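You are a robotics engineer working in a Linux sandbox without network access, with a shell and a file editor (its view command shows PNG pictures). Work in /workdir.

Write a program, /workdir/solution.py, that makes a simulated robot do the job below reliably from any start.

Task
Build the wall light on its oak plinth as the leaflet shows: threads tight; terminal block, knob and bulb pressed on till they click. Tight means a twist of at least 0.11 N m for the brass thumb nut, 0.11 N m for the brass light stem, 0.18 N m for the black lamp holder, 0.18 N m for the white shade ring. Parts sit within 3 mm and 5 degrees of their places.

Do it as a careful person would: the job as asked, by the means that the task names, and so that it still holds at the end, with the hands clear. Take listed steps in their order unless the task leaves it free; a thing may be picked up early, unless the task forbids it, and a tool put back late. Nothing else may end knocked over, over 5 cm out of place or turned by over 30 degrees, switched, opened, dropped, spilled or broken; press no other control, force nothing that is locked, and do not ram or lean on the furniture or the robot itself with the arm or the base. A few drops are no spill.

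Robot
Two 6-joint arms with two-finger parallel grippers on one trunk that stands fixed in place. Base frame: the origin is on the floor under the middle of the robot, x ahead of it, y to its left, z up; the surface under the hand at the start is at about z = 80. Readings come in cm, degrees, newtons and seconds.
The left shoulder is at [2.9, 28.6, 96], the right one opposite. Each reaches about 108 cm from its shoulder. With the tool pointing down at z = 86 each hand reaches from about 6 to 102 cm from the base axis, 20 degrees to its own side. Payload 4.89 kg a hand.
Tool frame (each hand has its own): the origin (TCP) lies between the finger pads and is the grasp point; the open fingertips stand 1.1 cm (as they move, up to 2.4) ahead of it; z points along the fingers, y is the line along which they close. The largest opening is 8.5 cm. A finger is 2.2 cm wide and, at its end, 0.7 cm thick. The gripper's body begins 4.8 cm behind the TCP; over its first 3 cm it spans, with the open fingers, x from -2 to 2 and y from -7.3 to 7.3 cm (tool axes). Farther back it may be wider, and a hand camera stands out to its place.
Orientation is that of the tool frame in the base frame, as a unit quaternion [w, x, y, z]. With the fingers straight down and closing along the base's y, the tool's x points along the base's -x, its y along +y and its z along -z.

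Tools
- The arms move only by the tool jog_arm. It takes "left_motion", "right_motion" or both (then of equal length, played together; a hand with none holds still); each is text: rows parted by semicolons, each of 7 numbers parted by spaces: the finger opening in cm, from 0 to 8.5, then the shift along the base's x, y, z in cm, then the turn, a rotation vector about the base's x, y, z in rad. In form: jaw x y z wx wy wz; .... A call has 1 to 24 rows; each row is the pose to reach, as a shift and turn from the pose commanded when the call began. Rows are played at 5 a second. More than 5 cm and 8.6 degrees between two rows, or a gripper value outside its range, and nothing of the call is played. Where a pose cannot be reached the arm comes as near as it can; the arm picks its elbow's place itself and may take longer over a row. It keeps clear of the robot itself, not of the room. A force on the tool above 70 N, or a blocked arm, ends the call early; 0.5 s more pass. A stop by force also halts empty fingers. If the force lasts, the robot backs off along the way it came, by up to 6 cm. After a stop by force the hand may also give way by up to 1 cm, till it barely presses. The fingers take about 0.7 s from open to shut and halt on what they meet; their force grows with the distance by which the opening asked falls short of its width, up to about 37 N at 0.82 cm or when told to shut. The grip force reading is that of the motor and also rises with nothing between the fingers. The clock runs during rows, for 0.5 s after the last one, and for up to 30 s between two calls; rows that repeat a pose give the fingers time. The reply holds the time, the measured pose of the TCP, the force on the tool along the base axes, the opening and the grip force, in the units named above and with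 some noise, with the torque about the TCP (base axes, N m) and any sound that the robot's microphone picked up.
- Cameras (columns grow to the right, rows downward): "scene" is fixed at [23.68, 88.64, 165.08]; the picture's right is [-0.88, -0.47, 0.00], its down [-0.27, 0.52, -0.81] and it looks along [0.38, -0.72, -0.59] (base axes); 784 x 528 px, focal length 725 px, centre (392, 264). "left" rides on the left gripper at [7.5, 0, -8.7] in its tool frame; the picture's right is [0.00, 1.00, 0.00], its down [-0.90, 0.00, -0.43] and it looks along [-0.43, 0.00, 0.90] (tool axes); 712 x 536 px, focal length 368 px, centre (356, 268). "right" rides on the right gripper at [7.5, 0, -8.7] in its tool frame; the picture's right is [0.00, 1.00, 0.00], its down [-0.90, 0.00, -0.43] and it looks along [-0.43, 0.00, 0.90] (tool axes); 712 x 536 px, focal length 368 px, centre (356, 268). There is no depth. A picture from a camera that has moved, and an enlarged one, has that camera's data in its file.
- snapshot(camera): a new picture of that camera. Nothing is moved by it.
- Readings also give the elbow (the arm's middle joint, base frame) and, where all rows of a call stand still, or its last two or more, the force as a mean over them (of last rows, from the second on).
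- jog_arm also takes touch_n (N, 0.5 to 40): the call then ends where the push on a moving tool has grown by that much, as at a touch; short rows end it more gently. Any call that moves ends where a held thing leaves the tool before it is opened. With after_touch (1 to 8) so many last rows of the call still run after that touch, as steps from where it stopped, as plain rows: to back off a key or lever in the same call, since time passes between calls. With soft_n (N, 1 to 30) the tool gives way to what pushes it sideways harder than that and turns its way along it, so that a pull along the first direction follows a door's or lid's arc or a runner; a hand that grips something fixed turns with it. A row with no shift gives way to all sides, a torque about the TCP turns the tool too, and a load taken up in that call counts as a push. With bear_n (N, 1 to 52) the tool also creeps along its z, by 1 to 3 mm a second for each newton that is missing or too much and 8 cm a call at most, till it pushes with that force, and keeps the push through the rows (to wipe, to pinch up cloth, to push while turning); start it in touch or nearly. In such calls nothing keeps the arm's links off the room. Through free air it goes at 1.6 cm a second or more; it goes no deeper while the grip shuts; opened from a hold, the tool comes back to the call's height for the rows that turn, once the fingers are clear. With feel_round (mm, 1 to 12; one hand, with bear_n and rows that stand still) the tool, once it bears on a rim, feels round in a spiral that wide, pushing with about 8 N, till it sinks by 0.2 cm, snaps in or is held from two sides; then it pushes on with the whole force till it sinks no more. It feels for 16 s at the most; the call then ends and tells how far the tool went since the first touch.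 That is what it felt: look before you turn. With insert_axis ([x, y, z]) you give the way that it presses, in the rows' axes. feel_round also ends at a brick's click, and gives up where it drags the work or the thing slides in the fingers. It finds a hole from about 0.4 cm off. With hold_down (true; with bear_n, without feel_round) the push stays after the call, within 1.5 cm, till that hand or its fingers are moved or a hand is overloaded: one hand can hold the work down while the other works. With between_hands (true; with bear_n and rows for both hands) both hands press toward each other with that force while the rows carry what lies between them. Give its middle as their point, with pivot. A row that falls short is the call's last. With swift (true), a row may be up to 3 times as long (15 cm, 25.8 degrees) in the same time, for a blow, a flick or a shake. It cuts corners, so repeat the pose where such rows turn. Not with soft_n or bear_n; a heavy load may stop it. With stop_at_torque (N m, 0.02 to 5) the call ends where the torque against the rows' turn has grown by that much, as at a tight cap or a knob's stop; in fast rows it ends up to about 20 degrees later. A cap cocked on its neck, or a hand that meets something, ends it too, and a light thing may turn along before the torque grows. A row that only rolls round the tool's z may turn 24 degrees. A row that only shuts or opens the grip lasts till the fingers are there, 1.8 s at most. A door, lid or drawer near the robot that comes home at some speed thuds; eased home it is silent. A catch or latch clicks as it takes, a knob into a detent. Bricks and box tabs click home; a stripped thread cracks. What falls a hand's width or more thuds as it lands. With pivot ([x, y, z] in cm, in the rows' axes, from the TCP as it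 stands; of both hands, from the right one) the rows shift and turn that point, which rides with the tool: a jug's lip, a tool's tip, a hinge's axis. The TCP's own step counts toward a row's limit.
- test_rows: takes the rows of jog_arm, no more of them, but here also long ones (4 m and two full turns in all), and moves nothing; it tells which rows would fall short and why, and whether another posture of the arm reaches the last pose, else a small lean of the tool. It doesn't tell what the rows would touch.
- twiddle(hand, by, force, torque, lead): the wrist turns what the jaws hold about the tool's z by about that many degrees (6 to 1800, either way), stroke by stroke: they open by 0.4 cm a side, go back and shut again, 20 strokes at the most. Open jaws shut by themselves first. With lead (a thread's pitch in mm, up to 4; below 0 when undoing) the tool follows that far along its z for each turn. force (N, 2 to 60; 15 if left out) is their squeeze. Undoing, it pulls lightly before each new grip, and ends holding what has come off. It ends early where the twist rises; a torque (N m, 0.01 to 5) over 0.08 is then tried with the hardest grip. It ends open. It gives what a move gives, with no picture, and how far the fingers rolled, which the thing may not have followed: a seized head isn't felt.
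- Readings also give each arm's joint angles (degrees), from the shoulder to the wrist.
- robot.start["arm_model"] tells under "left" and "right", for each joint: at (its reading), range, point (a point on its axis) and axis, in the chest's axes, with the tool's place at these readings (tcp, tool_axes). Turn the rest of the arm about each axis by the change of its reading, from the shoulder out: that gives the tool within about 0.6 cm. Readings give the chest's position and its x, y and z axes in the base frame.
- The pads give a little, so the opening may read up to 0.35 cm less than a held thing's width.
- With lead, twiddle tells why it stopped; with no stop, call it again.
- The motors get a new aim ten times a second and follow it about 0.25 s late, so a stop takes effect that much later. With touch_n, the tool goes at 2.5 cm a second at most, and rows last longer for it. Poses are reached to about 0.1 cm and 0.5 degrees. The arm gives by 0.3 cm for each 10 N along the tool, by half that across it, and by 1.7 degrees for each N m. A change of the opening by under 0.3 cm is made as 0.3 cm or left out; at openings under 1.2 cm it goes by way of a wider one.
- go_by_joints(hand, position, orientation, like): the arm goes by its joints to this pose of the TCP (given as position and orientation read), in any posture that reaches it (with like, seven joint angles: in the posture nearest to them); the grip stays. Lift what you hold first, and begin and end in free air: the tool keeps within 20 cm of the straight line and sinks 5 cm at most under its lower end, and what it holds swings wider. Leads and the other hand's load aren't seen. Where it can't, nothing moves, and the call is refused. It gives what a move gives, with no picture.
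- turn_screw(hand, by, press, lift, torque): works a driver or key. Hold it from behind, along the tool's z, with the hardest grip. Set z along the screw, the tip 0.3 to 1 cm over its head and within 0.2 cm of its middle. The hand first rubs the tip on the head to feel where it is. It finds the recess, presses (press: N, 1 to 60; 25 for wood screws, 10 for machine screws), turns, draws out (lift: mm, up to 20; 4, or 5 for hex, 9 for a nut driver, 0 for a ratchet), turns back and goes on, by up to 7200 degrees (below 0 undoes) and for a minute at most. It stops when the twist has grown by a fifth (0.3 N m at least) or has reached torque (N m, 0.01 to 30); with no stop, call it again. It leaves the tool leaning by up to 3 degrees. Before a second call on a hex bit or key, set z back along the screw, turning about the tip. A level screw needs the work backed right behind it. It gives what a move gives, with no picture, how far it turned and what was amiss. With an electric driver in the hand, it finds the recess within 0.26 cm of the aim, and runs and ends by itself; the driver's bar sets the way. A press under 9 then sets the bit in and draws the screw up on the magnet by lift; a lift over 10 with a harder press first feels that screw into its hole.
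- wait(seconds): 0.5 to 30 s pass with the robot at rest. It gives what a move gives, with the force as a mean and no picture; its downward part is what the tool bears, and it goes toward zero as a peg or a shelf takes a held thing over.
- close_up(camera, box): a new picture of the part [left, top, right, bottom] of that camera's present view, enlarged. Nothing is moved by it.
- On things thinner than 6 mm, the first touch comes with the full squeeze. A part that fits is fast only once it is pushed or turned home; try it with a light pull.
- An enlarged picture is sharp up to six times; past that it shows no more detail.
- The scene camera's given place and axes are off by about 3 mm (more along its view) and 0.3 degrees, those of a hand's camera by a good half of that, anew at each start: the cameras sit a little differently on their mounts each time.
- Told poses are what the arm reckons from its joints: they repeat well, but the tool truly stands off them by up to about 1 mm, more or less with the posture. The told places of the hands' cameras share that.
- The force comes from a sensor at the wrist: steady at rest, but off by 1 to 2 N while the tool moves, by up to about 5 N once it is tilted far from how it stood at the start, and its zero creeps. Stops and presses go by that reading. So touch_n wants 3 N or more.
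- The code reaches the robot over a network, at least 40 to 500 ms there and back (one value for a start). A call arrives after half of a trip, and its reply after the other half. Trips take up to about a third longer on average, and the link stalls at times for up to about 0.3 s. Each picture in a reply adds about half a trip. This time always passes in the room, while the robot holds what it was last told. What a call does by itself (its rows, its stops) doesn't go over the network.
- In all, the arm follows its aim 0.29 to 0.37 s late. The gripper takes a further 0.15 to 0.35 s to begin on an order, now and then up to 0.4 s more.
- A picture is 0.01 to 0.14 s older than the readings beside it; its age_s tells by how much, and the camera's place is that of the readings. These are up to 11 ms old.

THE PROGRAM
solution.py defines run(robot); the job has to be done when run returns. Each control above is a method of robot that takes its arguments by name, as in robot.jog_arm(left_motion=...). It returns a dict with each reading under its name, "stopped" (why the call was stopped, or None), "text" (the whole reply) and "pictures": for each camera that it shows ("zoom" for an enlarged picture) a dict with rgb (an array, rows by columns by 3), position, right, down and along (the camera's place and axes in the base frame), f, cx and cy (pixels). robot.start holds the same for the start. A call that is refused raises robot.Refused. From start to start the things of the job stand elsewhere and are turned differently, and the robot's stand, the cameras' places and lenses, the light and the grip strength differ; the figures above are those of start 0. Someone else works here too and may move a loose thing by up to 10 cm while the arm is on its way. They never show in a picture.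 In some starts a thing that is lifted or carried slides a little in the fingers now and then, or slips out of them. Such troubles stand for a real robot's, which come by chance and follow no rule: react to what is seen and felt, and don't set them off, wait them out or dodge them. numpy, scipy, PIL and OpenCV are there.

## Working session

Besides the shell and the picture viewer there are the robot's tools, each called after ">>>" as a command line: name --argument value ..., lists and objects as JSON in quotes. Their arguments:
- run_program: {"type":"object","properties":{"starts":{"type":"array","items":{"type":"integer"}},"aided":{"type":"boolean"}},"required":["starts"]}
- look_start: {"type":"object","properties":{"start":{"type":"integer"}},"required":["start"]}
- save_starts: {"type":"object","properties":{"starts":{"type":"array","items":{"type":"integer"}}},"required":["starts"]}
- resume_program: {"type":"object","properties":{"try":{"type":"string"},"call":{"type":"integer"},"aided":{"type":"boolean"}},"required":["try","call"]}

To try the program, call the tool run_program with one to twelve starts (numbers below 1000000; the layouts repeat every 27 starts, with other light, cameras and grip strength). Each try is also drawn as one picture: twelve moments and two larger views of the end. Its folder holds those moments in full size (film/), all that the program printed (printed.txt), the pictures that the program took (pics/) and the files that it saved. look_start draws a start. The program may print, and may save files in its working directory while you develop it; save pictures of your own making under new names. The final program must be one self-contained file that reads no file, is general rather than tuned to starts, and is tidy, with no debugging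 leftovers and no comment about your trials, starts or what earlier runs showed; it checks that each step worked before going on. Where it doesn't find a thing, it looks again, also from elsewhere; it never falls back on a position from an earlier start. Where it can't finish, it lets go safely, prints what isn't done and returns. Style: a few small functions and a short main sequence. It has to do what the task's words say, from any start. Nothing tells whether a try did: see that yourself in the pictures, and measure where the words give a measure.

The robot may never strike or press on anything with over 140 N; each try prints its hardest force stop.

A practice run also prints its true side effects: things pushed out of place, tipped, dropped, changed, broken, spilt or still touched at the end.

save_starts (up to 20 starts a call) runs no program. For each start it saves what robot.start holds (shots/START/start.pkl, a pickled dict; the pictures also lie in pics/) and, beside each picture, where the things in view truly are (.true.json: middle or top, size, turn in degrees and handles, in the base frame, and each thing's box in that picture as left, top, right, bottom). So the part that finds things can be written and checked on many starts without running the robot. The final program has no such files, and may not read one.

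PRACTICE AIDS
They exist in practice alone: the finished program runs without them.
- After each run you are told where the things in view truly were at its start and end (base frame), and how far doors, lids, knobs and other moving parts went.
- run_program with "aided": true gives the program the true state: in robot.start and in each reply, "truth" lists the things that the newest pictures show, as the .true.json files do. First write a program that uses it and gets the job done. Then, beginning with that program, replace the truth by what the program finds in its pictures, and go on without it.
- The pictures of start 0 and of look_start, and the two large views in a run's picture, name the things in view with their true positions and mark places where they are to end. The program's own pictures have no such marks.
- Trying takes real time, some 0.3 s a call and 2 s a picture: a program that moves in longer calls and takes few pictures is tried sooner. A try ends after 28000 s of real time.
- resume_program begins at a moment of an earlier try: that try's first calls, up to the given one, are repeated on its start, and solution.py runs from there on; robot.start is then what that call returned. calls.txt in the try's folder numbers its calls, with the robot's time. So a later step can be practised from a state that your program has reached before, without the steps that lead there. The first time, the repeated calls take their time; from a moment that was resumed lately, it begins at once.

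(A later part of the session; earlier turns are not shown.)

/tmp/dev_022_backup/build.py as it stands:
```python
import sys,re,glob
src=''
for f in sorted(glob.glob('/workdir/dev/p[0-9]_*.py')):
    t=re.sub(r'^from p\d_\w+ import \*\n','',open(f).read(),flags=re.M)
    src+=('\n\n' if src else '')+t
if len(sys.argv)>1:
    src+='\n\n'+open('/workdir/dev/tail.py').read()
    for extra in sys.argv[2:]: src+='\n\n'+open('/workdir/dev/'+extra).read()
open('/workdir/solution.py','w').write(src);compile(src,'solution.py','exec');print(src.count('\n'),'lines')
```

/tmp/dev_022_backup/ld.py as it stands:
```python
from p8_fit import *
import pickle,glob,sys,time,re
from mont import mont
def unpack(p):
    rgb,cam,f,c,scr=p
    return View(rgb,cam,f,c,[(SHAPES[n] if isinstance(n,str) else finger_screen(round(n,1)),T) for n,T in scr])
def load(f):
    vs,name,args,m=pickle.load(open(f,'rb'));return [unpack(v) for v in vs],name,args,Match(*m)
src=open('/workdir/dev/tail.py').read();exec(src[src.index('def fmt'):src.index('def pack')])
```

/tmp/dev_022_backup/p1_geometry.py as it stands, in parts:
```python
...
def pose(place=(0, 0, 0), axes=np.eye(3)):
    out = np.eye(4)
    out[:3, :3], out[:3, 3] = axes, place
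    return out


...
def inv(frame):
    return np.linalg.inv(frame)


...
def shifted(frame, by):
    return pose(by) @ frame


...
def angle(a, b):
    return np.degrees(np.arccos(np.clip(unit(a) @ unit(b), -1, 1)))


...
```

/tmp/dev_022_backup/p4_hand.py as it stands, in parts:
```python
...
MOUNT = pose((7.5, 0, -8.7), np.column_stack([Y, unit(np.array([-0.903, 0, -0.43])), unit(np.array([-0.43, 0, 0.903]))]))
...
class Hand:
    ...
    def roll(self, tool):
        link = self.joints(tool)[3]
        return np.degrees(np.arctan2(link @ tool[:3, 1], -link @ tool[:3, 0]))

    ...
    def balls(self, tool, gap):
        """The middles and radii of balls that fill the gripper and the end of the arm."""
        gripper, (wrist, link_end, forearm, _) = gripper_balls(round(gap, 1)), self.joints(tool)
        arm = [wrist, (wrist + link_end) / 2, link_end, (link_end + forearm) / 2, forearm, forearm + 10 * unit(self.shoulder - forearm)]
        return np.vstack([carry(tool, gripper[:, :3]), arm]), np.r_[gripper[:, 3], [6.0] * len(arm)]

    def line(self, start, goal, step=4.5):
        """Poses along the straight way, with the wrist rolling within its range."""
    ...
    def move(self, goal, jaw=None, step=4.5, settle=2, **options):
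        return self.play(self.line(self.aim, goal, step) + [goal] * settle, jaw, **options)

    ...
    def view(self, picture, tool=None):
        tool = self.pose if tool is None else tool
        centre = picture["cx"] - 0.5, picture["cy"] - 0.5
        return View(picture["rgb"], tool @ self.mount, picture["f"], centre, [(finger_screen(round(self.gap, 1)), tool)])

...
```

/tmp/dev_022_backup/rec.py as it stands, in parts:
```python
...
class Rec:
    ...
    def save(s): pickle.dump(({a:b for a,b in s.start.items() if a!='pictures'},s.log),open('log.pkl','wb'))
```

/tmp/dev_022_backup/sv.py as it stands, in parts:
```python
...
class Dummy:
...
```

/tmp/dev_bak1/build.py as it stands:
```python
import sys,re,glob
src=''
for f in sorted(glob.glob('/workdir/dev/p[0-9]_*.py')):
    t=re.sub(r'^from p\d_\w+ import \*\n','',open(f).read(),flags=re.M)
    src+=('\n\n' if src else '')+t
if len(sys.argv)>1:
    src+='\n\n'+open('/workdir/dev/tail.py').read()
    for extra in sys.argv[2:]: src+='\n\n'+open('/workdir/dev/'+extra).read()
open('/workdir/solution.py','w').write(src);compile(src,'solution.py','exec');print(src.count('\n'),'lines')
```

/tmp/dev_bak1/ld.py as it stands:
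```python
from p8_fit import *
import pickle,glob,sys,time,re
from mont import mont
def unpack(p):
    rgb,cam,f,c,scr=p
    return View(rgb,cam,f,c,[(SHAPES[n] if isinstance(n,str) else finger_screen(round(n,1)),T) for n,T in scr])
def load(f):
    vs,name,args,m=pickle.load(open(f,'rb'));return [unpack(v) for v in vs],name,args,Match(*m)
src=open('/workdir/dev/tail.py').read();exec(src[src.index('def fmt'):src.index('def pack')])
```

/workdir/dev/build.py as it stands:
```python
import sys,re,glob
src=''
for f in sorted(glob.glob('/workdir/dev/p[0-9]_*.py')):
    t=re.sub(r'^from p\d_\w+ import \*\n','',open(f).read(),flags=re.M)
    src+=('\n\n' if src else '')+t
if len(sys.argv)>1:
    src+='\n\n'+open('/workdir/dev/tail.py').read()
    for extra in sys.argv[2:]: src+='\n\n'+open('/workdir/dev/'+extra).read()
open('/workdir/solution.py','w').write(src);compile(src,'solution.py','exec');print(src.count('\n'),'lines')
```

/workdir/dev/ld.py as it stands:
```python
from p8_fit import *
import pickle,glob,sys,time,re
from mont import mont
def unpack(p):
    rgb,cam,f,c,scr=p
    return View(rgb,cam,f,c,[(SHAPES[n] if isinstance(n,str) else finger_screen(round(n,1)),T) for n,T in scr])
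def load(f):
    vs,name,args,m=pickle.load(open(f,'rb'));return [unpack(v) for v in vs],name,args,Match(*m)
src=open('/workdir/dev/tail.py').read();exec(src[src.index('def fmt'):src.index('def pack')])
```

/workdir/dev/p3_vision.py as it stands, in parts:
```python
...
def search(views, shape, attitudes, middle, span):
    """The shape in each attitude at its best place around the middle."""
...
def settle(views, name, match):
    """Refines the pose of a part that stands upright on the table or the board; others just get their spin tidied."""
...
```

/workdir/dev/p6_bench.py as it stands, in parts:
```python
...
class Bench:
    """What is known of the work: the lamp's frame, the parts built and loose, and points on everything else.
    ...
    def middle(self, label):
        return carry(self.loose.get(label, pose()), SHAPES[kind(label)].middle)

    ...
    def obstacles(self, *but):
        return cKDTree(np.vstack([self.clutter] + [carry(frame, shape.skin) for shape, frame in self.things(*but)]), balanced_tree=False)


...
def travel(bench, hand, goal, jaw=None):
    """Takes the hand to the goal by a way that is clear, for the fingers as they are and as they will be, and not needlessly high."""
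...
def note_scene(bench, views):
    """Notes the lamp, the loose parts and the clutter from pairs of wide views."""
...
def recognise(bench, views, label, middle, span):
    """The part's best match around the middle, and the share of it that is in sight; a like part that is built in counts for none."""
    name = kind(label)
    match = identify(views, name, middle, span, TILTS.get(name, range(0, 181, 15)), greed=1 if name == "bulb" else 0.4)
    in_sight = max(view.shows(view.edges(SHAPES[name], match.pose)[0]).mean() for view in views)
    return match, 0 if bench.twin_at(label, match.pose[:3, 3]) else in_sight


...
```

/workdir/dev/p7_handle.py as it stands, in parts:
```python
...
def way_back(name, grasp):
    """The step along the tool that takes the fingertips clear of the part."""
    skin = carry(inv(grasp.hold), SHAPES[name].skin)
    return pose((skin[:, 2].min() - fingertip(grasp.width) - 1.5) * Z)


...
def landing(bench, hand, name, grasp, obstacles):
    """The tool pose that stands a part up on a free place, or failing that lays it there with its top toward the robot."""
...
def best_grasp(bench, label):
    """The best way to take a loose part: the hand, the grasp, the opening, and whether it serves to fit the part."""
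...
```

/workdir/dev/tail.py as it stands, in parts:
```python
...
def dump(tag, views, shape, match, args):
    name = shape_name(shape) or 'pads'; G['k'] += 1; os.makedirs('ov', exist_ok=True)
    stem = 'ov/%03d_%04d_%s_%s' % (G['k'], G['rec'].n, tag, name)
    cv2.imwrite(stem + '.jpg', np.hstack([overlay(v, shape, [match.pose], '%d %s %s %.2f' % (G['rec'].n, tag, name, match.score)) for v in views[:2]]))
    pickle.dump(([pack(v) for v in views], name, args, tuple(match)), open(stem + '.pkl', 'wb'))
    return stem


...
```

```bash
cd /workdir; python3 dev/build.py; md5sum solution.py dev/old/clean_v030.py; for f in dev/p*.py; do cmp $f dev/old/v030/$(basename $f); done; ls runs | tail -3
```

```text
1385 lines
5ae88d935b11e9652194c222812a7e78  solution.py
5ae88d935b11e9652194c222812a7e78  dev/old/clean_v030.py
031_start341
031_start342
032_start301
```

View /workdir/runs/031_start338/film.png

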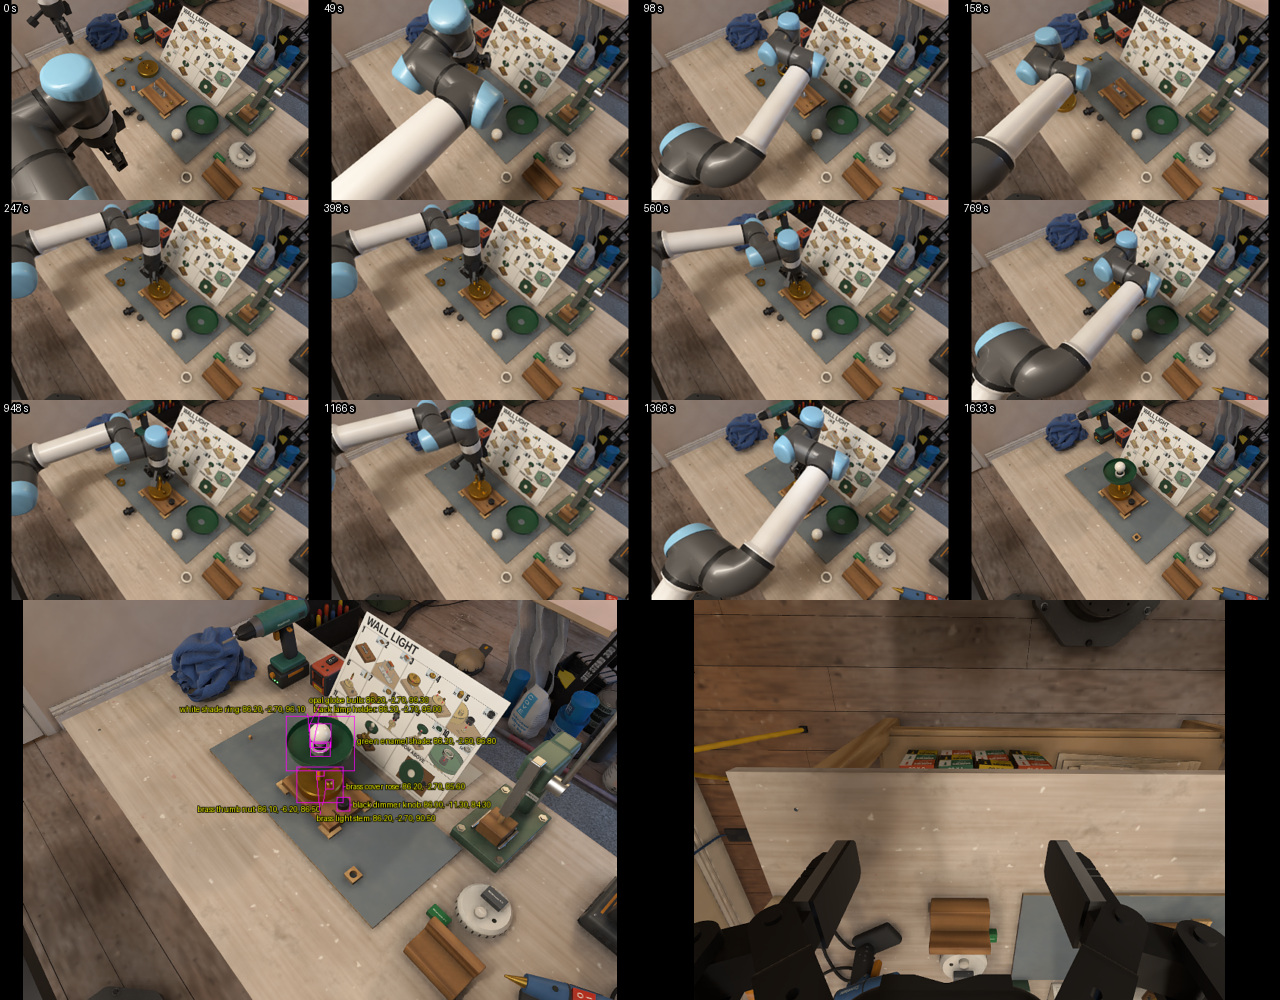

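>>> run_program --starts '[343,345,346,353]'

```text
start 343: the program ran to its end; ended at 1392 s after 703 calls; force stops 0; side effects: none; picture: runs/033_start343/film.png
truly, at the start (base frame, cm): brass cover rose middle [84.6, 14.3, 83.4], turned 9.0 degrees; brass gallery cup middle [79.1, 27.3, 81.2], turned 28.0 degrees; green enamel shade middle [90.5, -26.5, 82.4], turned -90.0 degrees; lever terminal block middle [69.6, 10.9, 80.9], turned 96.0 degrees; brass thumb nut middle [76.0, 15.0, 81.7], turned -90.0 degrees; brass thumb nut middle [62.4, 23.4, 80.8], turned -1.0 degrees; black dimmer knob middle [71.4, -10.6, 81.5], turned 13.0 degrees; brass light stem middle [87.9, 23.3, 81.8], turned -179.0 degrees; black lamp holder middle [74.0, -3.9, 83.1], turned -33.0 degrees; white shade ring middle [63.2, -32.4, 80.6], turned -47.0 degrees; opal globe bulb middle [68.7, -22.5, 81.9], turned 77.0 degrees; drill driver chuck middle [93.7, 36.0, 100.7], turned to -0.0 degrees (shut 0.0, open 360.0); oak moulding middle [77.0, -49.0, 84.0], turned -90.0 degrees
truly, at the end (base frame, cm): brass cover rose middle [86.2, -2.6, 85.6], turned -90.0 degrees; brass gallery cup middle [86.2, -2.6, 93.3], turned -50.0 degrees; green enamel shade middle [86.2, -2.6, 96.8], turned -34.0 degrees; lever terminal block middle [86.1, -2.5, 84.0], turned 89.0 degrees; brass thumb nut middle [86.1, 1.1, 86.5], turned -170.0 degrees; brass thumb nut middle [86.1, -6.1, 86.5], turned 3.0 degrees; black dimmer knob middle [86.1, -11.2, 84.3], turned 69.0 degrees; brass light stem middle [86.2, -2.6, 90.5], turned 75.0 degrees; black lamp holder middle [86.2, -2.6, 95.0], turned -59.0 degrees; white shade ring middle [86.2, -2.6, 96.1], turned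 -31.0 degrees; opal globe bulb middle [86.2, -2.6, 99.3], turned -165.0 degrees
truly, parts that move: drill driver chuck turns from 0 (shut) to 360 (open) degrees: -0 at the start, -0 to -0 on the way, -0 at the end; drill driver trigger slides from 0 (shut) to 8 (open) mm: -0 at the start, -0 to -0 on the way, -0 at the end; drill driver direction switch slides from 0 (shut) to 8 (open) mm: 0 at the start, 0 to 0 on the way, 0 at the end; arbor press lever turns from 0 (shut) to 100 (open) degrees: -0 at the start, -0 to -0 on the way, -0 at the end; arbor press ram slides from 0 (shut) to 40 (open) mm: -0 at the start, -0 to -0 on the way, -0 at the end; glue gun switch turns from -8 (shut) to 8 (open) degrees: -8 at the start, -8 to -8 on the way, -8 at the end; smoke detector test button slides from 0 (shut) to 4 (open) mm: -0 at the start, -0 to -0 on the way, -0 at the end; drill driver battery release button slides from 0 (shut) to 4 (open) mm: -0 at the start, -0 to -0 on the way, -0 at the end
The wall light is built.

start 345: the program ran to its end; ended at 1109 s after 626 calls; force stops 0; side effects: none; picture: runs/033_start345/film.png
truly, at the start (base frame, cm): brass cover rose middle [81.5, 23.5, 83.4], turned -90.0 degrees; brass gallery cup middle [68.5, 22.9, 81.5], turned -19.0 degrees; green enamel shade middle [82.8, -17.1, 82.4], turned -104.0 degrees; lever terminal block middle [66.5, 12.7, 81.6], turned 134.0 degrees; brass thumb nut middle [62.8, 27.4, 81.7], turned 43.0 degrees; brass thumb nut middle [61.6, 38.5, 80.8], turned -51.0 degrees; black dimmer knob middle [62.4, 3.7, 81.7], turned 36.0 degrees; brass light stem middle [80.1, 42.1, 80.9], turned -146.0 degrees; black lamp holder middle [64.8, -6.8, 83.1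], turned -31.0 degrees; white shade ring middle [69.5, -25.8, 81.5], turned 42.0 degrees; opal globe bulb middle [56.6, -13.9, 81.9], turned 18.0 degrees; drill driver chuck middle [83.7, 46.0, 100.7], turned to -0.0 degrees (shut 0.0, open 360.0); oak moulding middle [67.0, -39.0, 84.0], turned -90.0 degrees; green block battery middle [74.0, -33.0, 80.8], turned -90.0 degrees; drill driver trigger middle [93.2, 46.0, 95.9], slid to -0.0 (shut 0.0, open 0.8)
truly, at the end (base frame, cm): brass cover rose middle [76.2, 7.4, 85.6], turned -90.0 degrees; brass gallery cup middle [76.2, 7.4, 93.3], turned -32.0 degrees; green enamel shade middle [76.1, 7.6, 96.8], turned -75.0 degrees; lever terminal block middle [76.1, 7.5, 84.0], turned 90.0 degrees; brass thumb nut middle [76.1, 3.9, 86.5], turned -38.0 degrees; brass thumb nut middle [76.1, 11.1, 86.5], turned -103.0 degrees; black dimmer knob middle [76.0, -1.2, 84.3], turned -24.0 degrees; brass light stem middle [76.2, 7.4, 90.5], turned 156.0 degrees; black lamp holder middle [76.2, 7.4, 95.0], turned -72.0 degrees; white shade ring middle [76.2, 7.4, 96.1], turned 40.0 degrees; opal globe bulb middle [76.2, 7.4, 99.3], turned 59.0 degrees; glue gun switch middle [75.0, -57.0, 94.9], turned to -8.0 degrees (shut -8.0, open 8.0); oak moulding middle [67.0, -39.0, 84.0], turned -90.0 degrees; glue gun trigger middle [74.1, -55.4, 88.5], slid to -0.0 (shut 0.0, open 1.2)
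truly, parts that move: drill driver chuck turns from 0 (shut) to 360 (open) degrees: -0 at the start, -0 to -0 on the way, -0 at the end; drill driver trigger slides from 0 (shut) to 8 (open) mm: -0 at the start, -0 to -0 on the way, -0 at the end; glue gun switch turns from -8 (shut) to 8 (open) degrees: -8 at the start, -8 to -8 on the way, -8 at the end; drill driver direction switch slides from 0 (shut) to 8 (open) mm: 0 at the start, 0 to 0 on the way, 0 at the end; drill driver battery release button slides from 0 (shut) to 4 (open) mm: -0 at the start, -0 to -0 on the way, -0 at the end; arbor press lever turns from 0 (shut) to 100 (open) degrees: -0 at the start, -0 to -0 on the way, -0 at the end; arbor press ram slides from 0 (shut) to 40 (open) mm: -0 at the start, -0 to -0 on the way, -0 at the end; smoke detector test button slides from 0 (shut) to 4 (open) mm: -0 at the start, -0 to -0 on the way, -0 at the end
rose: it slipped out of the fingers
stem: it slipped out of the fingers
The wall light is built.

start 346: the program ran to its end; ended at 1227 s after 618 calls; force stops 0; side effects: none; picture: runs/033_start346/film.png
truly, at the start (base frame, cm): brass cover rose middle [91.6, 27.2, 83.4], turned -14.0 degrees; brass gallery cup middle [82.6, 38.1, 81.1], turned -101.0 degrees; green enamel shade middle [90.5, -16.5, 82.4], turned -90.0 degrees; lever terminal block middle [81.2, 26.2, 81.6], turned 142.0 degrees; brass thumb nut middle [74.4, 14.3, 81.7], turned -25.0 degrees; brass thumb nut middle [69.7, 32.6, 80.8], turned 54.0 degrees; black dimmer knob middle [62.5, -7.0, 80.8], turned 39.0 degrees; brass light stem middle [81.0, 18.1, 81.8], turned -142.0 degrees; black lamp holder middle [68.1, 4.8, 81.9], turned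 96.0 degrees; white shade ring middle [71.2, -21.3, 81.2], turned 165.0 degrees; opal globe bulb middle [76.5, -15.2, 84.1], turned -90.0 degrees; oak moulding middle [77.0, -39.0, 84.0], turned -90.0 degrees; drill driver chuck middle [93.7, 46.0, 100.7], turned to -0.0 degrees (shut 0.0, open 360.0); green block battery middle [84.0, -33.0, 80.8], turned -90.0 degrees; oak light plinth middle [86.0, 5.0, 83.9], turned -90.0 degrees; smoke detector test button middle [89.8, -38.0, 83.4], slid to -0.0 (shut 0.0, open 0.4)
truly, at the end (base frame, cm): brass cover rose middle [86.2, 7.3, 85.6], turned -90.0 degrees; brass gallery cup middle [86.2, 7.2, 93.3], turned -135.0 degrees; green enamel shade middle [86.2, 7.2, 96.8], turned -111.0 degrees; lever terminal block middle [86.1, 7.4, 84.0], turned 90.0 degrees; brass thumb nut middle [86.1, 11.0, 86.5], turned -94.0 degrees; brass thumb nut middle [86.1, 3.8, 86.5], turned -27.0 degrees; black dimmer knob middle [86.1, -1.3, 84.3], turned 69.0 degrees; brass light stem middle [86.2, 7.3, 90.5], turned 104.0 degrees; black lamp holder middle [86.2, 7.3, 95.0], turned 70.0 degrees; white shade ring middle [86.2, 7.3, 96.1], turned 178.0 degrees; opal globe bulb middle [86.2, 7.3, 99.3], turned -78.0 degrees
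truly, parts that move: drill driver chuck turns from 0 (shut) to 360 (open) degrees: -0 at the start, -0 to -0 on the way, -0 at the end; smoke detector test button slides from 0 (shut) to 4 (open) mm: -0 at the start, -0 to -0 on the way, -0 at the end; drill driver trigger slides from 0 (shut) to 8 (open) mm: -0 at the start, -0 to -0 on the way, -0 at the end; drill driver direction switch slides from 0 (shut) to 8 (open) mm: 0 at the start, 0 to 0 on the way, 0 at the end; arbor press lever turns from 0 (shut) to 100 (open) degrees: -0 at the start, -0 to -0 on the way, -0 at the end; arbor press ram slides from 0 (shut) to 40 (open) mm: -0 at the start, -0 to -0 on the way, -0 at the end; glue gun switch turns from -8 (shut) to 8 (open) degrees: -8 at the start, -8 to -8 on the way, -8 at the end; drill driver battery release button slides from 0 (shut) to 4 (open) mm: -0 at the start, -0 to -0 on the way, -0 at the end
The wall light is built.

start 353: the program ran to its end; ended at 967 s after 594 calls; force stops 0; side effects: none; picture: runs/033_start353/film.png
truly, at the start (base frame, cm): brass cover rose middle [89.6, 21.2, 83.4], turned 84.0 degrees; brass gallery cup middle [78.0, 34.2, 80.6], turned -127.0 degrees; green enamel shade middle [88.8, -21.7, 82.4], turned 100.0 degrees; lever terminal block middle [66.5, 5.2, 81.4], turned 6.0 degrees; brass thumb nut middle [69.9, 9.9, 81.7], turned 97.0 degrees; brass thumb nut middle [66.1, 26.5, 80.8], turned 7.0 degrees; black dimmer knob middle [59.4, -6.6, 80.8], turned 70.0 degrees; brass light stem middle [90.9, 40.3, 80.9], turned -117.0 degrees; black lamp holder middle [70.2, -10.6, 83.1], turned 31.0 degrees; white shade ring middle [67.3, -25.8, 81.5], turned -66.0 degrees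; opal globe bulb middle [60.4, -21.2, 81.9], turned -127.0 degrees; oak moulding middle [72.0, -44.0, 84.0], turned -90.0 degrees; drill driver chuck middle [88.7, 41.0, 100.7], turned to -0.0 degrees (shut 0.0, open 360.0)
truly, at the end (base frame, cm): brass cover rose middle [81.2, 2.2, 85.6], turned 90.0 degrees; brass gallery cup middle [81.3, 2.2, 93.3], turned -164.0 degrees; green enamel shade middle [81.1, 2.3, 96.8], turned 136.0 degrees; lever terminal block middle [81.1, 2.3, 84.0], turned 90.0 degrees; brass thumb nut middle [81.1, 5.9, 86.5], turned 19.0 degrees; brass thumb nut middle [81.1, -1.3, 86.5], turned -79.0 degrees; black dimmer knob middle [81.1, -6.4, 84.3], turned 100.0 degrees; brass light stem middle [81.2, 2.2, 90.5], turned 135.0 degrees; black lamp holder middle [81.2, 2.2, 95.0], turned 8.0 degrees; white shade ring middle [81.2, 2.2, 96.1], turned -77.0 degrees; opal globe bulb middle [81.2, 2.2, 99.3], turned -39.0 degrees
truly, parts that move: drill driver chuck turns from 0 (shut) to 360 (open) degrees: -0 at the start, -0 to 16.7 on the way, 16.7 at the end; drill driver trigger slides from 0 (shut) to 8 (open) mm: -0 at the start, -0 to -0 on the way, -0 at the end; drill driver direction switch slides from 0 (shut) to 8 (open) mm: 0 at the start, 0 to 0 on the way, 0 at the end; arbor press lever turns from 0 (shut) to 100 (open) degrees: -0 at the start, -0 to -0 on the way, -0 at the end; glue gun switch turns from -8 (shut) to 8 (open) degrees: -8 at the start, -8 to -8 on the way, -8 at the end; arbor press ram slides from 0 (shut) to 40 (open) mm: -0 at the start, -0 to -0 on the way, -0 at the end; smoke detector test button slides from 0 (shut) to 4 (open) mm: -0 at the start, -0 to -0 on the way, -0 at the end; fluted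 dowel slides from 0 (shut) to 25 (open) mm: 0 at the start, 0 to 0 on the way, 0 at the end
The wall light is built.
```

```bash
cd /workdir
ls runs/033_start353 runs/033_start353/film | tr '\n' ' '; ls runs/033_start353/pics | wc -l; ls runs/033_start353/pics | sed -n '60,66p'; f=$(ls runs/033_start353/pics/*.json | sed -n 30p); head -c 500 $f; echo; python3 dev/lg.py 030 299 0 2000 | awk '/> complete stem/{f=1} /> screw/{if(f)exit} f' | grep -v TEST | cut -c1-170 | head -24
```

```text
runs/033_start353: calls.txt film film.png pics printed.txt solution.py  runs/033_start353/film: 00_0s.png 01_43s.png 02_80s.png 03_126s.png 04_181s.png 05_227s.png 06_313s.png 07_390s.png 08_541s.png 09_747s.png 10_829s.png 11_967s.png 180
114_zoom.png
122_zoom.json
122_zoom.png
125_zoom.json
125_zoom.png
128_zoom.json
128_zoom.png
{"position": [74.53, -1.23, 101.82], "right": [-0.5034, 0.8641, 0.0011], "down": [0.7803, 0.4541, 0.4301], "along": [0.3711, 0.2174, -0.9028], "f": 385.5, "cx": 339.3, "cy": 255.4, "age_s": 0.044}
#474 t718 r2016 > complete stem
#474 t718 r2016 > free_hands
#474 t718 r2016 > locate stem
#474 t718 r2016 > examine left stem
  #476 t723 r n17 [8.50 -43.04 -43.70 26.09 -0.00 0.00 -1.05]  -> p[37.96, -49.99, 114.02] tilt0.2 j6 -38 gap8.48 g0 F[-0.3, -0.1, -1.2] M[-0.01, -0.04, 0.02]  
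  #478 t727 l n18 [8.50 48.85 -13.75 -29.04 0.82 0.47 -1.97]  -> p[86.85, 36.18, 84.92] tilt45.0 j6 -123 gap8.53 g0 F[-1.4, 2.0, 1.9] M[-0.4, -0.04, -0.26]  
  #481 t729 l n4 [8.50 4.68 -2.70 0.00 0.00 0.00 0.00]  -> p[91.5, 33.49, 84.97] tilt45.0 j6 -121 gap8.53 g0 F[-1.2, 1.2, 2.0] M[-0.32, -0.04, -0.21]  
#482 t729 r2040 identify 36 stem score 0.69 len 44.0 p[93.9  38.86 80.91] tilt 89.4 dir 154 yaw 148.2 mid [90.91 40.33 80.94]
#482 t729 r2040 seen p[93.9  38.86 80.91] tilt 89.4 dir 154 yaw -26.3
#482 t729 r2040 > pick stem
#482 t729 r2040 > best_grasp stem
#482 t729 r2040 grasp left incline 90 width 6.67 shallow True open 8.27 direct False
  #484 t737 l n24 [8.27 -4.34 -2.72 20.00 -0.83 -1.54 1.77]  -> p[87.17, 30.81, 104.97] tilt45.0 j6 28 gap8.53 g0 F[-0.9, 1.5, 1.8] M[-0.33, 0.0, -0.19]  
  #485 t740 l n15 [8.27 2.47 6.89 -21.12 -0.21 -0.43 0.50]  -> p[89.64, 37.67, 83.83] tilt44.9 j6 61 gap8.53 g0 F[-1.0, 1.6, 1.9] M[-0.34, 0.0, -0.2]  
  #486 t742 l n6 [8.27 0.73 1.52 -1.69 0.00 0.00 0.00] {touch_n: 6} -> p[90.31, 39.23, 82.14] tilt44.9 j6 59 gap8.53 g0 F[-1.1, 1.5, 2.3] M[-0.37, -0.02, -0.21]  
  #487 t744 l n1 [0.00 0.00 0.00 0.00 0.00 0.00 0.00]  -> p[90.32, 39.22, 82.15] tilt44.9 j6 59 gap6.72 g24 F[-1.4, 1.2, 1.9] M[-0.31, -0.04, -0.21]  
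  #488 t746 l n4 [0.00 -0.73 -1.52 1.98 0.00 0.00 0.00]  -> p[89.59, 37.71, 84.14] tilt44.9 j6 61 gap6.72 g24 F[-1.2, 1.1, 1.0] M[-0.28, -0.02, -0.21]  
#488 t746 r2068 > set_down left
  #490 t751 l n18 [0.00 -37.62 -24.54 0.47 -0.65 0.45 -0.31]  -> p[52.06, 13.14, 84.6] tilt0.1 j6 63 gap6.72 g23 F[0.1, -0.4, -1.0] M[0.02, 0.01, 0.02]  
#491 t751 r2082 fit 37 check_hold stem score 0.60 len 17.1 p[54.51 10.87 82.74] tilt 90.2 dir 136 yaw 46.2 moved [ 0.09  0.09 -0.14] 1.0 deg
#491 t751 r2082 fit 38 check_hold stem score 0.63 len 18.1 p[54.5  10.88 82.73] tilt 91.3 dir 135 yaw 46.8 moved [ 0.09  0.1  -0.16] 3.1 deg
  #492 t753 l n5 [0.00 -0.04 -0.05 -1.04 0.00 0.00 -0.02] {touch_n: 4} -> p[51.95, 13.08, 83.58] tilt0.3 j6 62 gap6.72 g24 F[-0.2, -0.6, -1.3] M[0.08, -0.04, 0.01]  
  #493 t755 l n11 [0.00 0.00 0.00 -1.60 -0.00 0.00 -0.00] {touch_n: 3} -> p[51.97, 13.06, 82.74] tilt0.3 j6 62 gap6.72 g24 F[0.1, -1.4, 0.1] M[0.19, -0.01, 0.0] stopped i
#493 t755 r2092 > let_go leftTraceback (most recent call last):
  File "/workdir/dev/lg.py", line 34, in <module>
    print(re.sub(r"'insert_axis': \[0, 0, -1\]|', '|'|\(\d+s\) ","",l)[:260])
    ~~~~~^^^^^^^^^^^^^^^^^^^^^^^^^^^^^^^^^^^^^^^^^^^^^^^^^^^^^^^^^^^^^^^^^^^^
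BrokenPipeError: [Errno 32] Broken pipe
```

View /workdir/runs/033_start353/film.png

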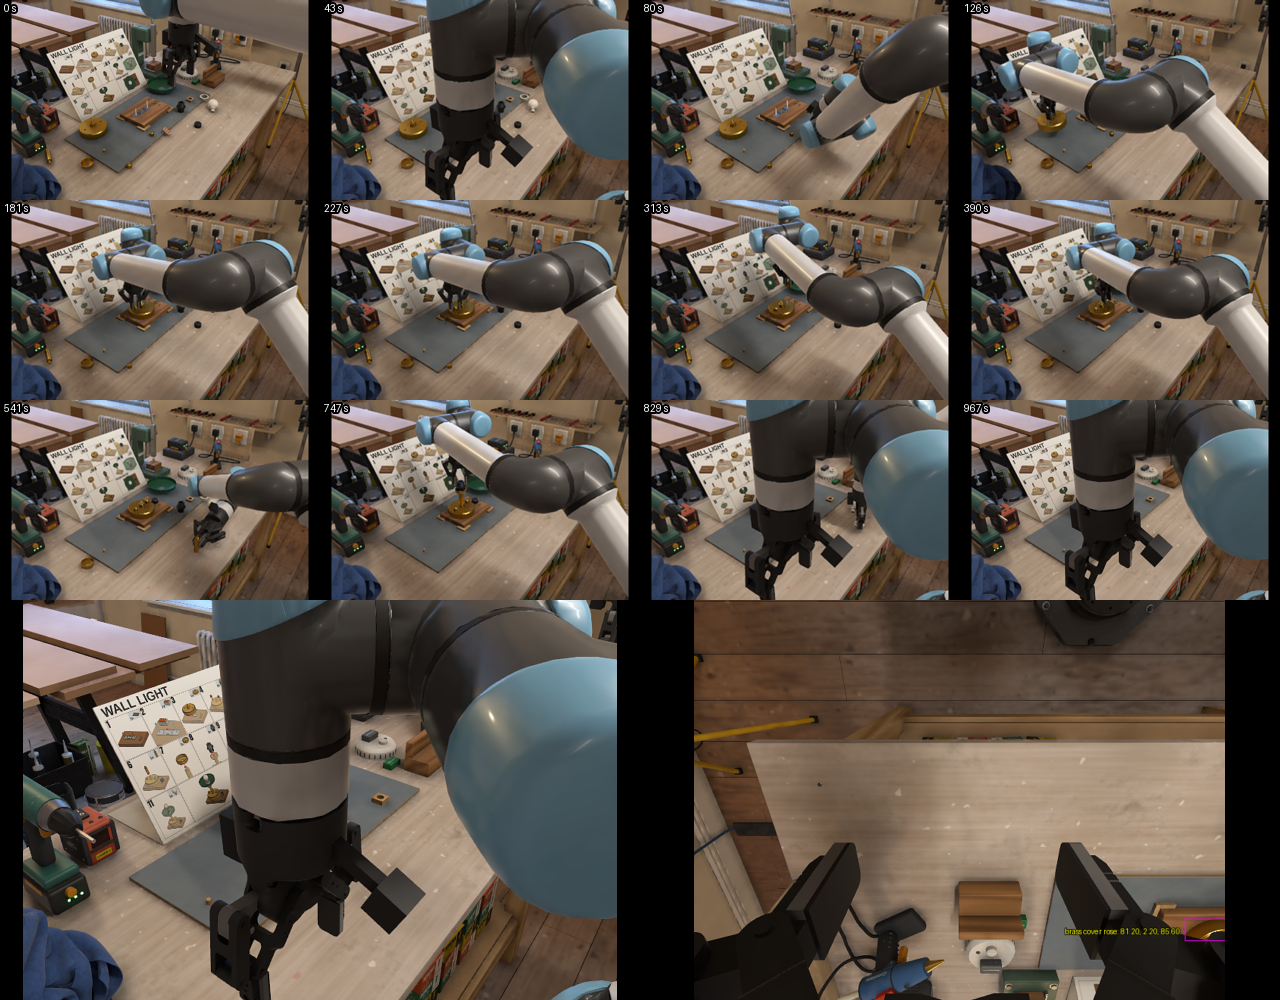

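```bash
cd /workdir/dev; cat > t_353.py <<'EOF'
from ld import *
from sv import Dummy
import json
from PIL import Image
d='../runs/033_start353/pics/'
b=Bench(Dummy()); H=dict(left=b.hands[0],right=b.hands[1])
def load(f,h):
    j=json.load(open(f)); cam=pose(j['position'],Rotation.from_matrix(np.column_stack([j['right'],j['down'],j['along']])).as_matrix())
    tool=cam@inv(MOUNT); j['rgb']=np.array(Image.open(f[:-4]+'png').convert('RGB')); h.gap=8.5
    return h.view(j,tool),tool
fs=[f for f in sorted(glob.glob(d+'*.json')) if re.search(r'_(left|right).json',f) and not f.endswith(('000_left.json','000_right.json'))]
print([f[-14:-5] for f in fs])
views=[load(f,H[re.search('_(left|right)',f).group(1)])[0] for f in fs[:16]]
note_scene(b,views)
def near(cl,name):
    p=cl[(cl[:,0]<98)&(cl[:,1]>33)&(cl[:,1]<50)&(cl[:,2]>95)]
    print(name,[(x,len(q),q[:,1].min().round(1),q[:,1].max().round(1),q[:,2].min().round(1),q[:,2].max().round(1)) for x in range(78,94,2) for q in [p[(p[:,0]>=x)&(p[:,0]<x+2)]] if len(q)])
np.set_printoptions(legacy='1.25')
near(b.clutter,'353')
near(pickle.load(open(sorted(glob.glob('../runs/030_start299/state*.pkl'))[1],'rb'))[3],'299')
pickle.dump((b.lamp,b.loose,b.clutter),open('/tmp/s353.pkl','wb'))
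tree=cKDTree(b.clutter[(b.clutter[:,2]>95)&(b.clutter[:,1]>30)&(b.clutter[:,0]<98)])
for f in sorted(glob.glob(d+'*_zoom.json')):
    v,tool=load(f,H['left'])
    if tool[1,3]>22 and tool[0,3]>70:
        mid,rad=H['left'].balls(tool,8.5); c=tree.query(mid)[0]-rad
        print(f[-13:-5],tool[:3,3].round(1),'tilt %.0f'%angle(tool[:3,2],-Z),'roll %.0f'%H['left'].roll(tool),'clear %.1f'%c.min(),c.argmin()-len(c))
EOF
PYTHONPATH=.:$PYTHONPATH timeout 550 python3 t_353.py 2>&1 | cut -c1-420
```

```text
['/008_left', '/011_left', '/015_left', '/018_left', '/021_left', '/025_left', '/028_left', '/031_left', '037_right', '040_right', '044_right', '047_right', '050_right', '054_right', '057_right', '060_right']
353 [(80, 1, 41.1, 41.1, 100.2, 100.2), (82, 10, 40.7, 41.5, 100.7, 101.0), (84, 15, 40.4, 41.6, 100.7, 101.3), (86, 87, 38.7, 43.3, 99.3, 102.5), (88, 102, 38.4, 43.3, 96.7, 103.3), (90, 106, 38.2, 43.5, 95.1, 102.9), (92, 146, 38.1, 43.9, 95.2, 103.8)]
299 [(82, 21, 40.6, 41.5, 100.7, 101.3), (84, 17, 40.5, 41.3, 100.5, 101.4), (86, 93, 38.9, 43.3, 98.9, 102.8), (88, 98, 38.5, 43.1, 97.1, 103.4), (90, 106, 38.0, 43.6, 95.4, 103.9), (92, 178, 38.0, 43.9, 95.3, 103.8)]
101_zoom [88.4 23.8 92.6] tilt 0 roll -33 clear 8.7 -34
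343_zoom [85.5 37.  84.9] tilt 45 roll 123 clear 3.3 -8
346_zoom [90.3 34.2 85. ] tilt 45 roll 121 clear 3.7 -8
440_zoom [81.1 34.5 86.4] tilt 0 roll -55 clear 2.5 -10
443_zoom [76.5 37.2 86.4] tilt 0 roll -53 clear 2.9 -10
```

```bash
cd /workdir/runs/033_start353; python3 - <<'EOF'
from PIL import Image
import glob,numpy as np,cv2
fs=sorted(glob.glob('film/*.png')); ims=[np.array(Image.open(f).convert('RGB')) for f in fs]
print(ims[0].shape)
s=ims[0].shape[1]/594
box=[int(v*s) for v in (0,185,110,270)]
crop=[cv2.GaussianBlur(im[box[1]:box[3],box[0]:box[2]].astype(np.float32),(0,0),0.7) for im in ims]
print([(f[5:-4],round(float(np.percentile(abs(a-b).mean(2),99)),1)) for f,a,b in zip(fs[1:],crop,crop[1:])])
row=[cv2.resize(ims[k][box[1]:box[3],box[0]:box[2]],(330,255),interpolation=cv2.INTER_CUBIC) for k in (7,8,9)]
dif=[cv2.resize(np.clip(abs(crop[k]-crop[k-1])*8,0,255).astype(np.uint8),(330,255)) for k in (7,8,9)]
Image.fromarray(np.vstack([np.hstack(row),np.hstack(dif)])).save('/tmp/m.png')
EOF
sed -n '336,362p;434,456p' calls.txt | awk '{printf "%s:%s:%s ", $1,$2,substr($4,1,4)}'
```

```text
(400, 640, 3)
[('01_43s', 28.2), ('02_80s', 3.7), ('03_126s', 33.8), ('04_181s', 22.4), ('05_227s', 1.4), ('06_313s', 35.3), ('07_390s', 5.0), ('08_541s', 75.5), ('09_747s', 43.0), ('10_829s', 43.7), ('11_967s', 19.0)]
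336:534.5:jog_ 337:534.8:test 338:539.6:jog_ 339:539.7:clos 340:541.5:jog_ 341:543.2:jog_ 342:544.5:jog_ 343:546.2:jog_ 344:546.5:test 345:550.6:jog_ 346:550.6:clos 347:550.8:test 348:552.2:jog_ 349:552.3:clos 350:554.0:test 351:555.8:jog_ 352:558.9:jog_ 353:560.4:jog_ 354:562.2:jog_ 355:563.1:test 356:565.8:jog_ 357:565.9:clos 358:566.7:test 359:568.2:jog_ 360:568.2:clos 361:569.7:jog_ 362:571.7:jog_ 434:690.8:jog_ 435:692.4:jog_ 436:695.3:jog_ 437:697.0:jog_ 438:700.9:jog_ 439:702.1:jog_ 440:703.4:jog_ 441:707.3:jog_ 442:708.5:jog_ 443:712.4:jog_ 444:713.7:jog_ 445:715.2:jog_ 446:719.0:jog_ 447:720.3:jog_ 448:724.2:jog_ 449:725.5:jog_ 450:726.7:jog_ 451:730.6:jog_ 452:731.9:jog_ 453:735.7:jog_ 454:737.0:jog_ 455:738.3:jog_ 456:742.0:jog_ 
```

View /tmp/m.png

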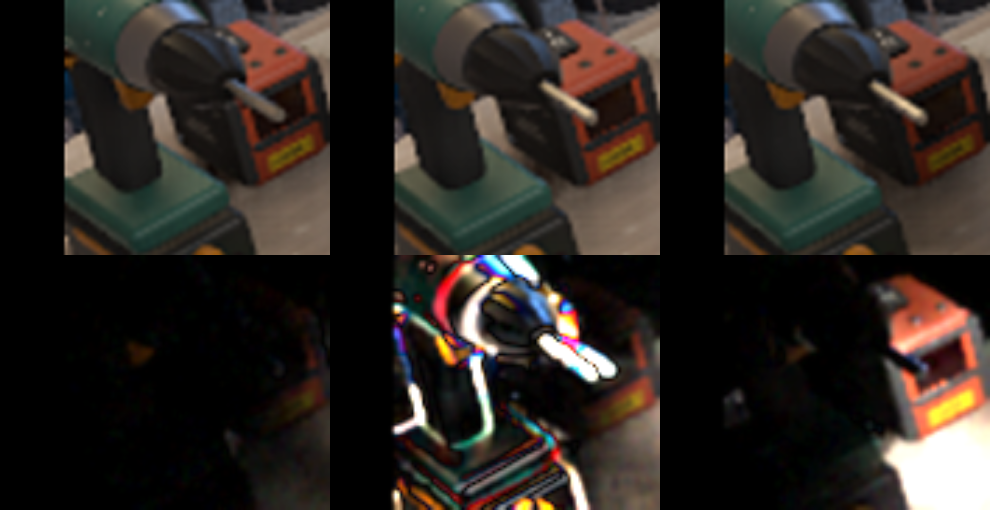

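```bash
cd /workdir/dev; awk '$2>478 && $2<542 {printf "%s:%s:%s ", $1,$2,substr($4,1,4)}' ../runs/033_start353/calls.txt; echo; ls ../runs/033_start353/pics | grep png | awk -F_ '$1>335 && $1<385' | tr '\n' ' '; echo; grep -n "class Dummy" -A12 sv.py | cut -c1-170
cat > t_353b.py <<'EOF'
from ld import *
from sv import Dummy
import json, ld
from PIL import Image
np.set_printoptions(legacy='1.25')
d='../runs/033_start353/pics/'
b=Bench(Dummy()); h=b.hands[0]
b.lamp,b.loose,b.clutter=pickle.load(open('/tmp/s353.pkl','rb')); b.lost=False
b.built=['block','rose','nut1','nut2','knob']
for l in b.built: b.loose.pop(l,None)
def load(n):
    f=d+n+'_zoom.json'; j=json.load(open(f)); cam=pose(j['position'],Rotation.from_matrix(np.column_stack([j['right'],j['down'],j['along']])).as_matrix())
    tool=cam@inv(MOUNT); j['rgb']=np.array(Image.open(f[:-4]+'png').convert('RGB')); h.gap=8.5
    return h.view(j,tool),tool
(v1,t1),(v2,t2)=load('343'),load('346')
m,_=recognise(b,[v1,v2],'stem',np.array([90.9,40.3,80.9]),1.5); b.loose['stem']=settle([v1,v2],'stem',m); print(m.score,b.middle('stem').round(1))
tree=cKDTree(b.clutter[(b.clutter[:,1]>30)&(b.clutter[:,0]<104)&(b.clutter[:,1]<50)])
def play(poses,jaw=None,**o):
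    way=[h.aim]+poses; fine=[t for a,c in zip(way,way[1:]) for t in h.line(a,c,0.7)]; res=[]
    for t in fine:
        mid,rad=h.balls(t,8.5); dd,ii=tree.query(mid); c=dd-rad; k=c.argmin(); res.append((round(c[k],1),k-len(c),t[:3,3].round(1),round(h.roll(t)),tree.data[ii[k]].round(1)))
    print('play',len(poses),o,'corners',[p[:3,3].round(0) for p,q in zip(poses,poses[1:]) if np.allclose(p,q)]); print('    min',min(res,key=lambda r:r[0]))
    h.aim=h.pose=poses[-1]; return True
h.play=play; h.can_play=lambda *a:True
h.aim=h.pose=h.rest; travel(b,h,t1,8.5); travel(b,h,t2,8.5)
hand,g,op,direct=best_grasp(b,'stem'); print(hand.side,g[1:],op)
tool,back=b.loose['stem']@g.hold,way_back('stem',g)
travel(b,h,tool@back,op); h.move(tool)
h.held,h.grasp,h.gap='stem',g,g.width; b.loose.pop('stem'); h.move(shifted(tool@back,(1+tool[2,2])*Z))
travel(b,h,shifted(landing(b,h,'stem',g,b.obstacles()),2*Z))
EOF
PYTHONPATH=.:$PYTHONPATH timeout 550 python3 t_353b.py 2>&1 | sed 's/array//g' | cut -c1-260
```

```text
299:478.4:test 300:482.5:jog_ 301:483.1:test 302:487.4:jog_ 303:487.4:clos 304:487.7:test 305:489.2:jog_ 306:489.2:clos 307:491.5:test 308:497.0:jog_ 309:498.6:jog_ 310:500.7:jog_ 311:502.8:jog_ 312:504.3:jog_ 313:505.0:test 314:509.4:jog_ 315:509.5:clos 316:511.2:jog_ 317:513.5:jog_ 318:514.8:jog_ 319:516.2:jog_ 320:516.5:test 321:518.8:jog_ 322:518.8:clos 323:519.0:test 324:520.5:jog_ 325:520.5:clos 326:521.5:test 327:523.0:jog_ 328:523.0:clos 329:523.2:test 330:524.6:jog_ 331:524.7:clos 332:526.8:test 333:529.0:jog_ 334:531.3:jog_ 335:532.8:jog_ 336:534.5:jog_ 337:534.8:test 338:539.6:jog_ 339:539.7:clos 340:541.5:jog_ 
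337_zoom.png 343_zoom.png 346_zoom.png 355_zoom.png 363_zoom.png 366_zoom.png 369_zoom.png 372_zoom.png 380_zoom.png 
15:class Dummy:
16-    def __init__(s,n=0): s.start=pickle.load(open('/workdir/shots/%d/start.pkl'%n,'rb'))
17-def hmap(P,res=.2):
18-    H=np.full((int(80/res),int(150/res)),np.nan)
19-    i=((112-P[:,0])/res).astype(int);j=((75-P[:,1])/res).astype(int);k=(i>=0)&(i<H.shape[0])&(j>=0)&(j<H.shape[1])
20-    o=np.argsort(P[k,2]);H[i[k][o],j[k][o]]=P[k,2][o]
21-    H=cv2.dilate(np.nan_to_num(H).astype(np.float32),np.ones((2,2)))
22-    im=cv2.applyColorMap(np.clip(np.sqrt(np.clip(H-79.7,0,30)/30)*255,0,255).astype(np.uint8),cv2.COLORMAP_TURBO);im[H==0]=0
23-    return im
0.6458324712852626 [90.8 40.4 80.9]
play 18 {} corners [([86., 37., 85.]), ([86., 37., 85.])]
    min (1.8, -8, ([81.6, 38.1, 87.3]), 113, ([ 82.2,  40.9, 100.8]))
play 4 {} corners [([90., 34., 85.]), ([90., 34., 85.])]
    min (3.0, -8, ([87.3, 35.9, 84.9]), 122, ([89.2, 38.7, 97.1]))
left (6.67, 90, True) 8.27
play 39 {} corners [([ 90.,  34., 105.]), ([ 86.,  30., 105.]), ([86., 30., 92.]), ([90., 38., 84.]), ([90., 38., 84.])]
    min (1.0, -27, ([ 90.3,  34.2, 101.7]), 121, ([ 87.4,  38.7, 102.1]))
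play 3 {} corners [([90., 39., 82.]), ([90., 39., 82.])]
    min (0.7, -32, ([90.3, 39.4, 82.1]), -59, ([95.2, 39.4, 82.4]))
play 3 {} corners [([90., 38., 84.]), ([90., 38., 84.])]
    min (1.0, -31, ([90.1, 39. , 82.6]), -60, ([96.2, 38.5, 82.8]))
play 18 {} corners [([90., 38., 90.]), ([52., 13., 90.]), ([52., 13., 85.]), ([52., 13., 85.])]
    min (2.0, -31, ([89.6, 37.8, 84.8]), -61, ([95.7, 38.7, 84.3]))
```

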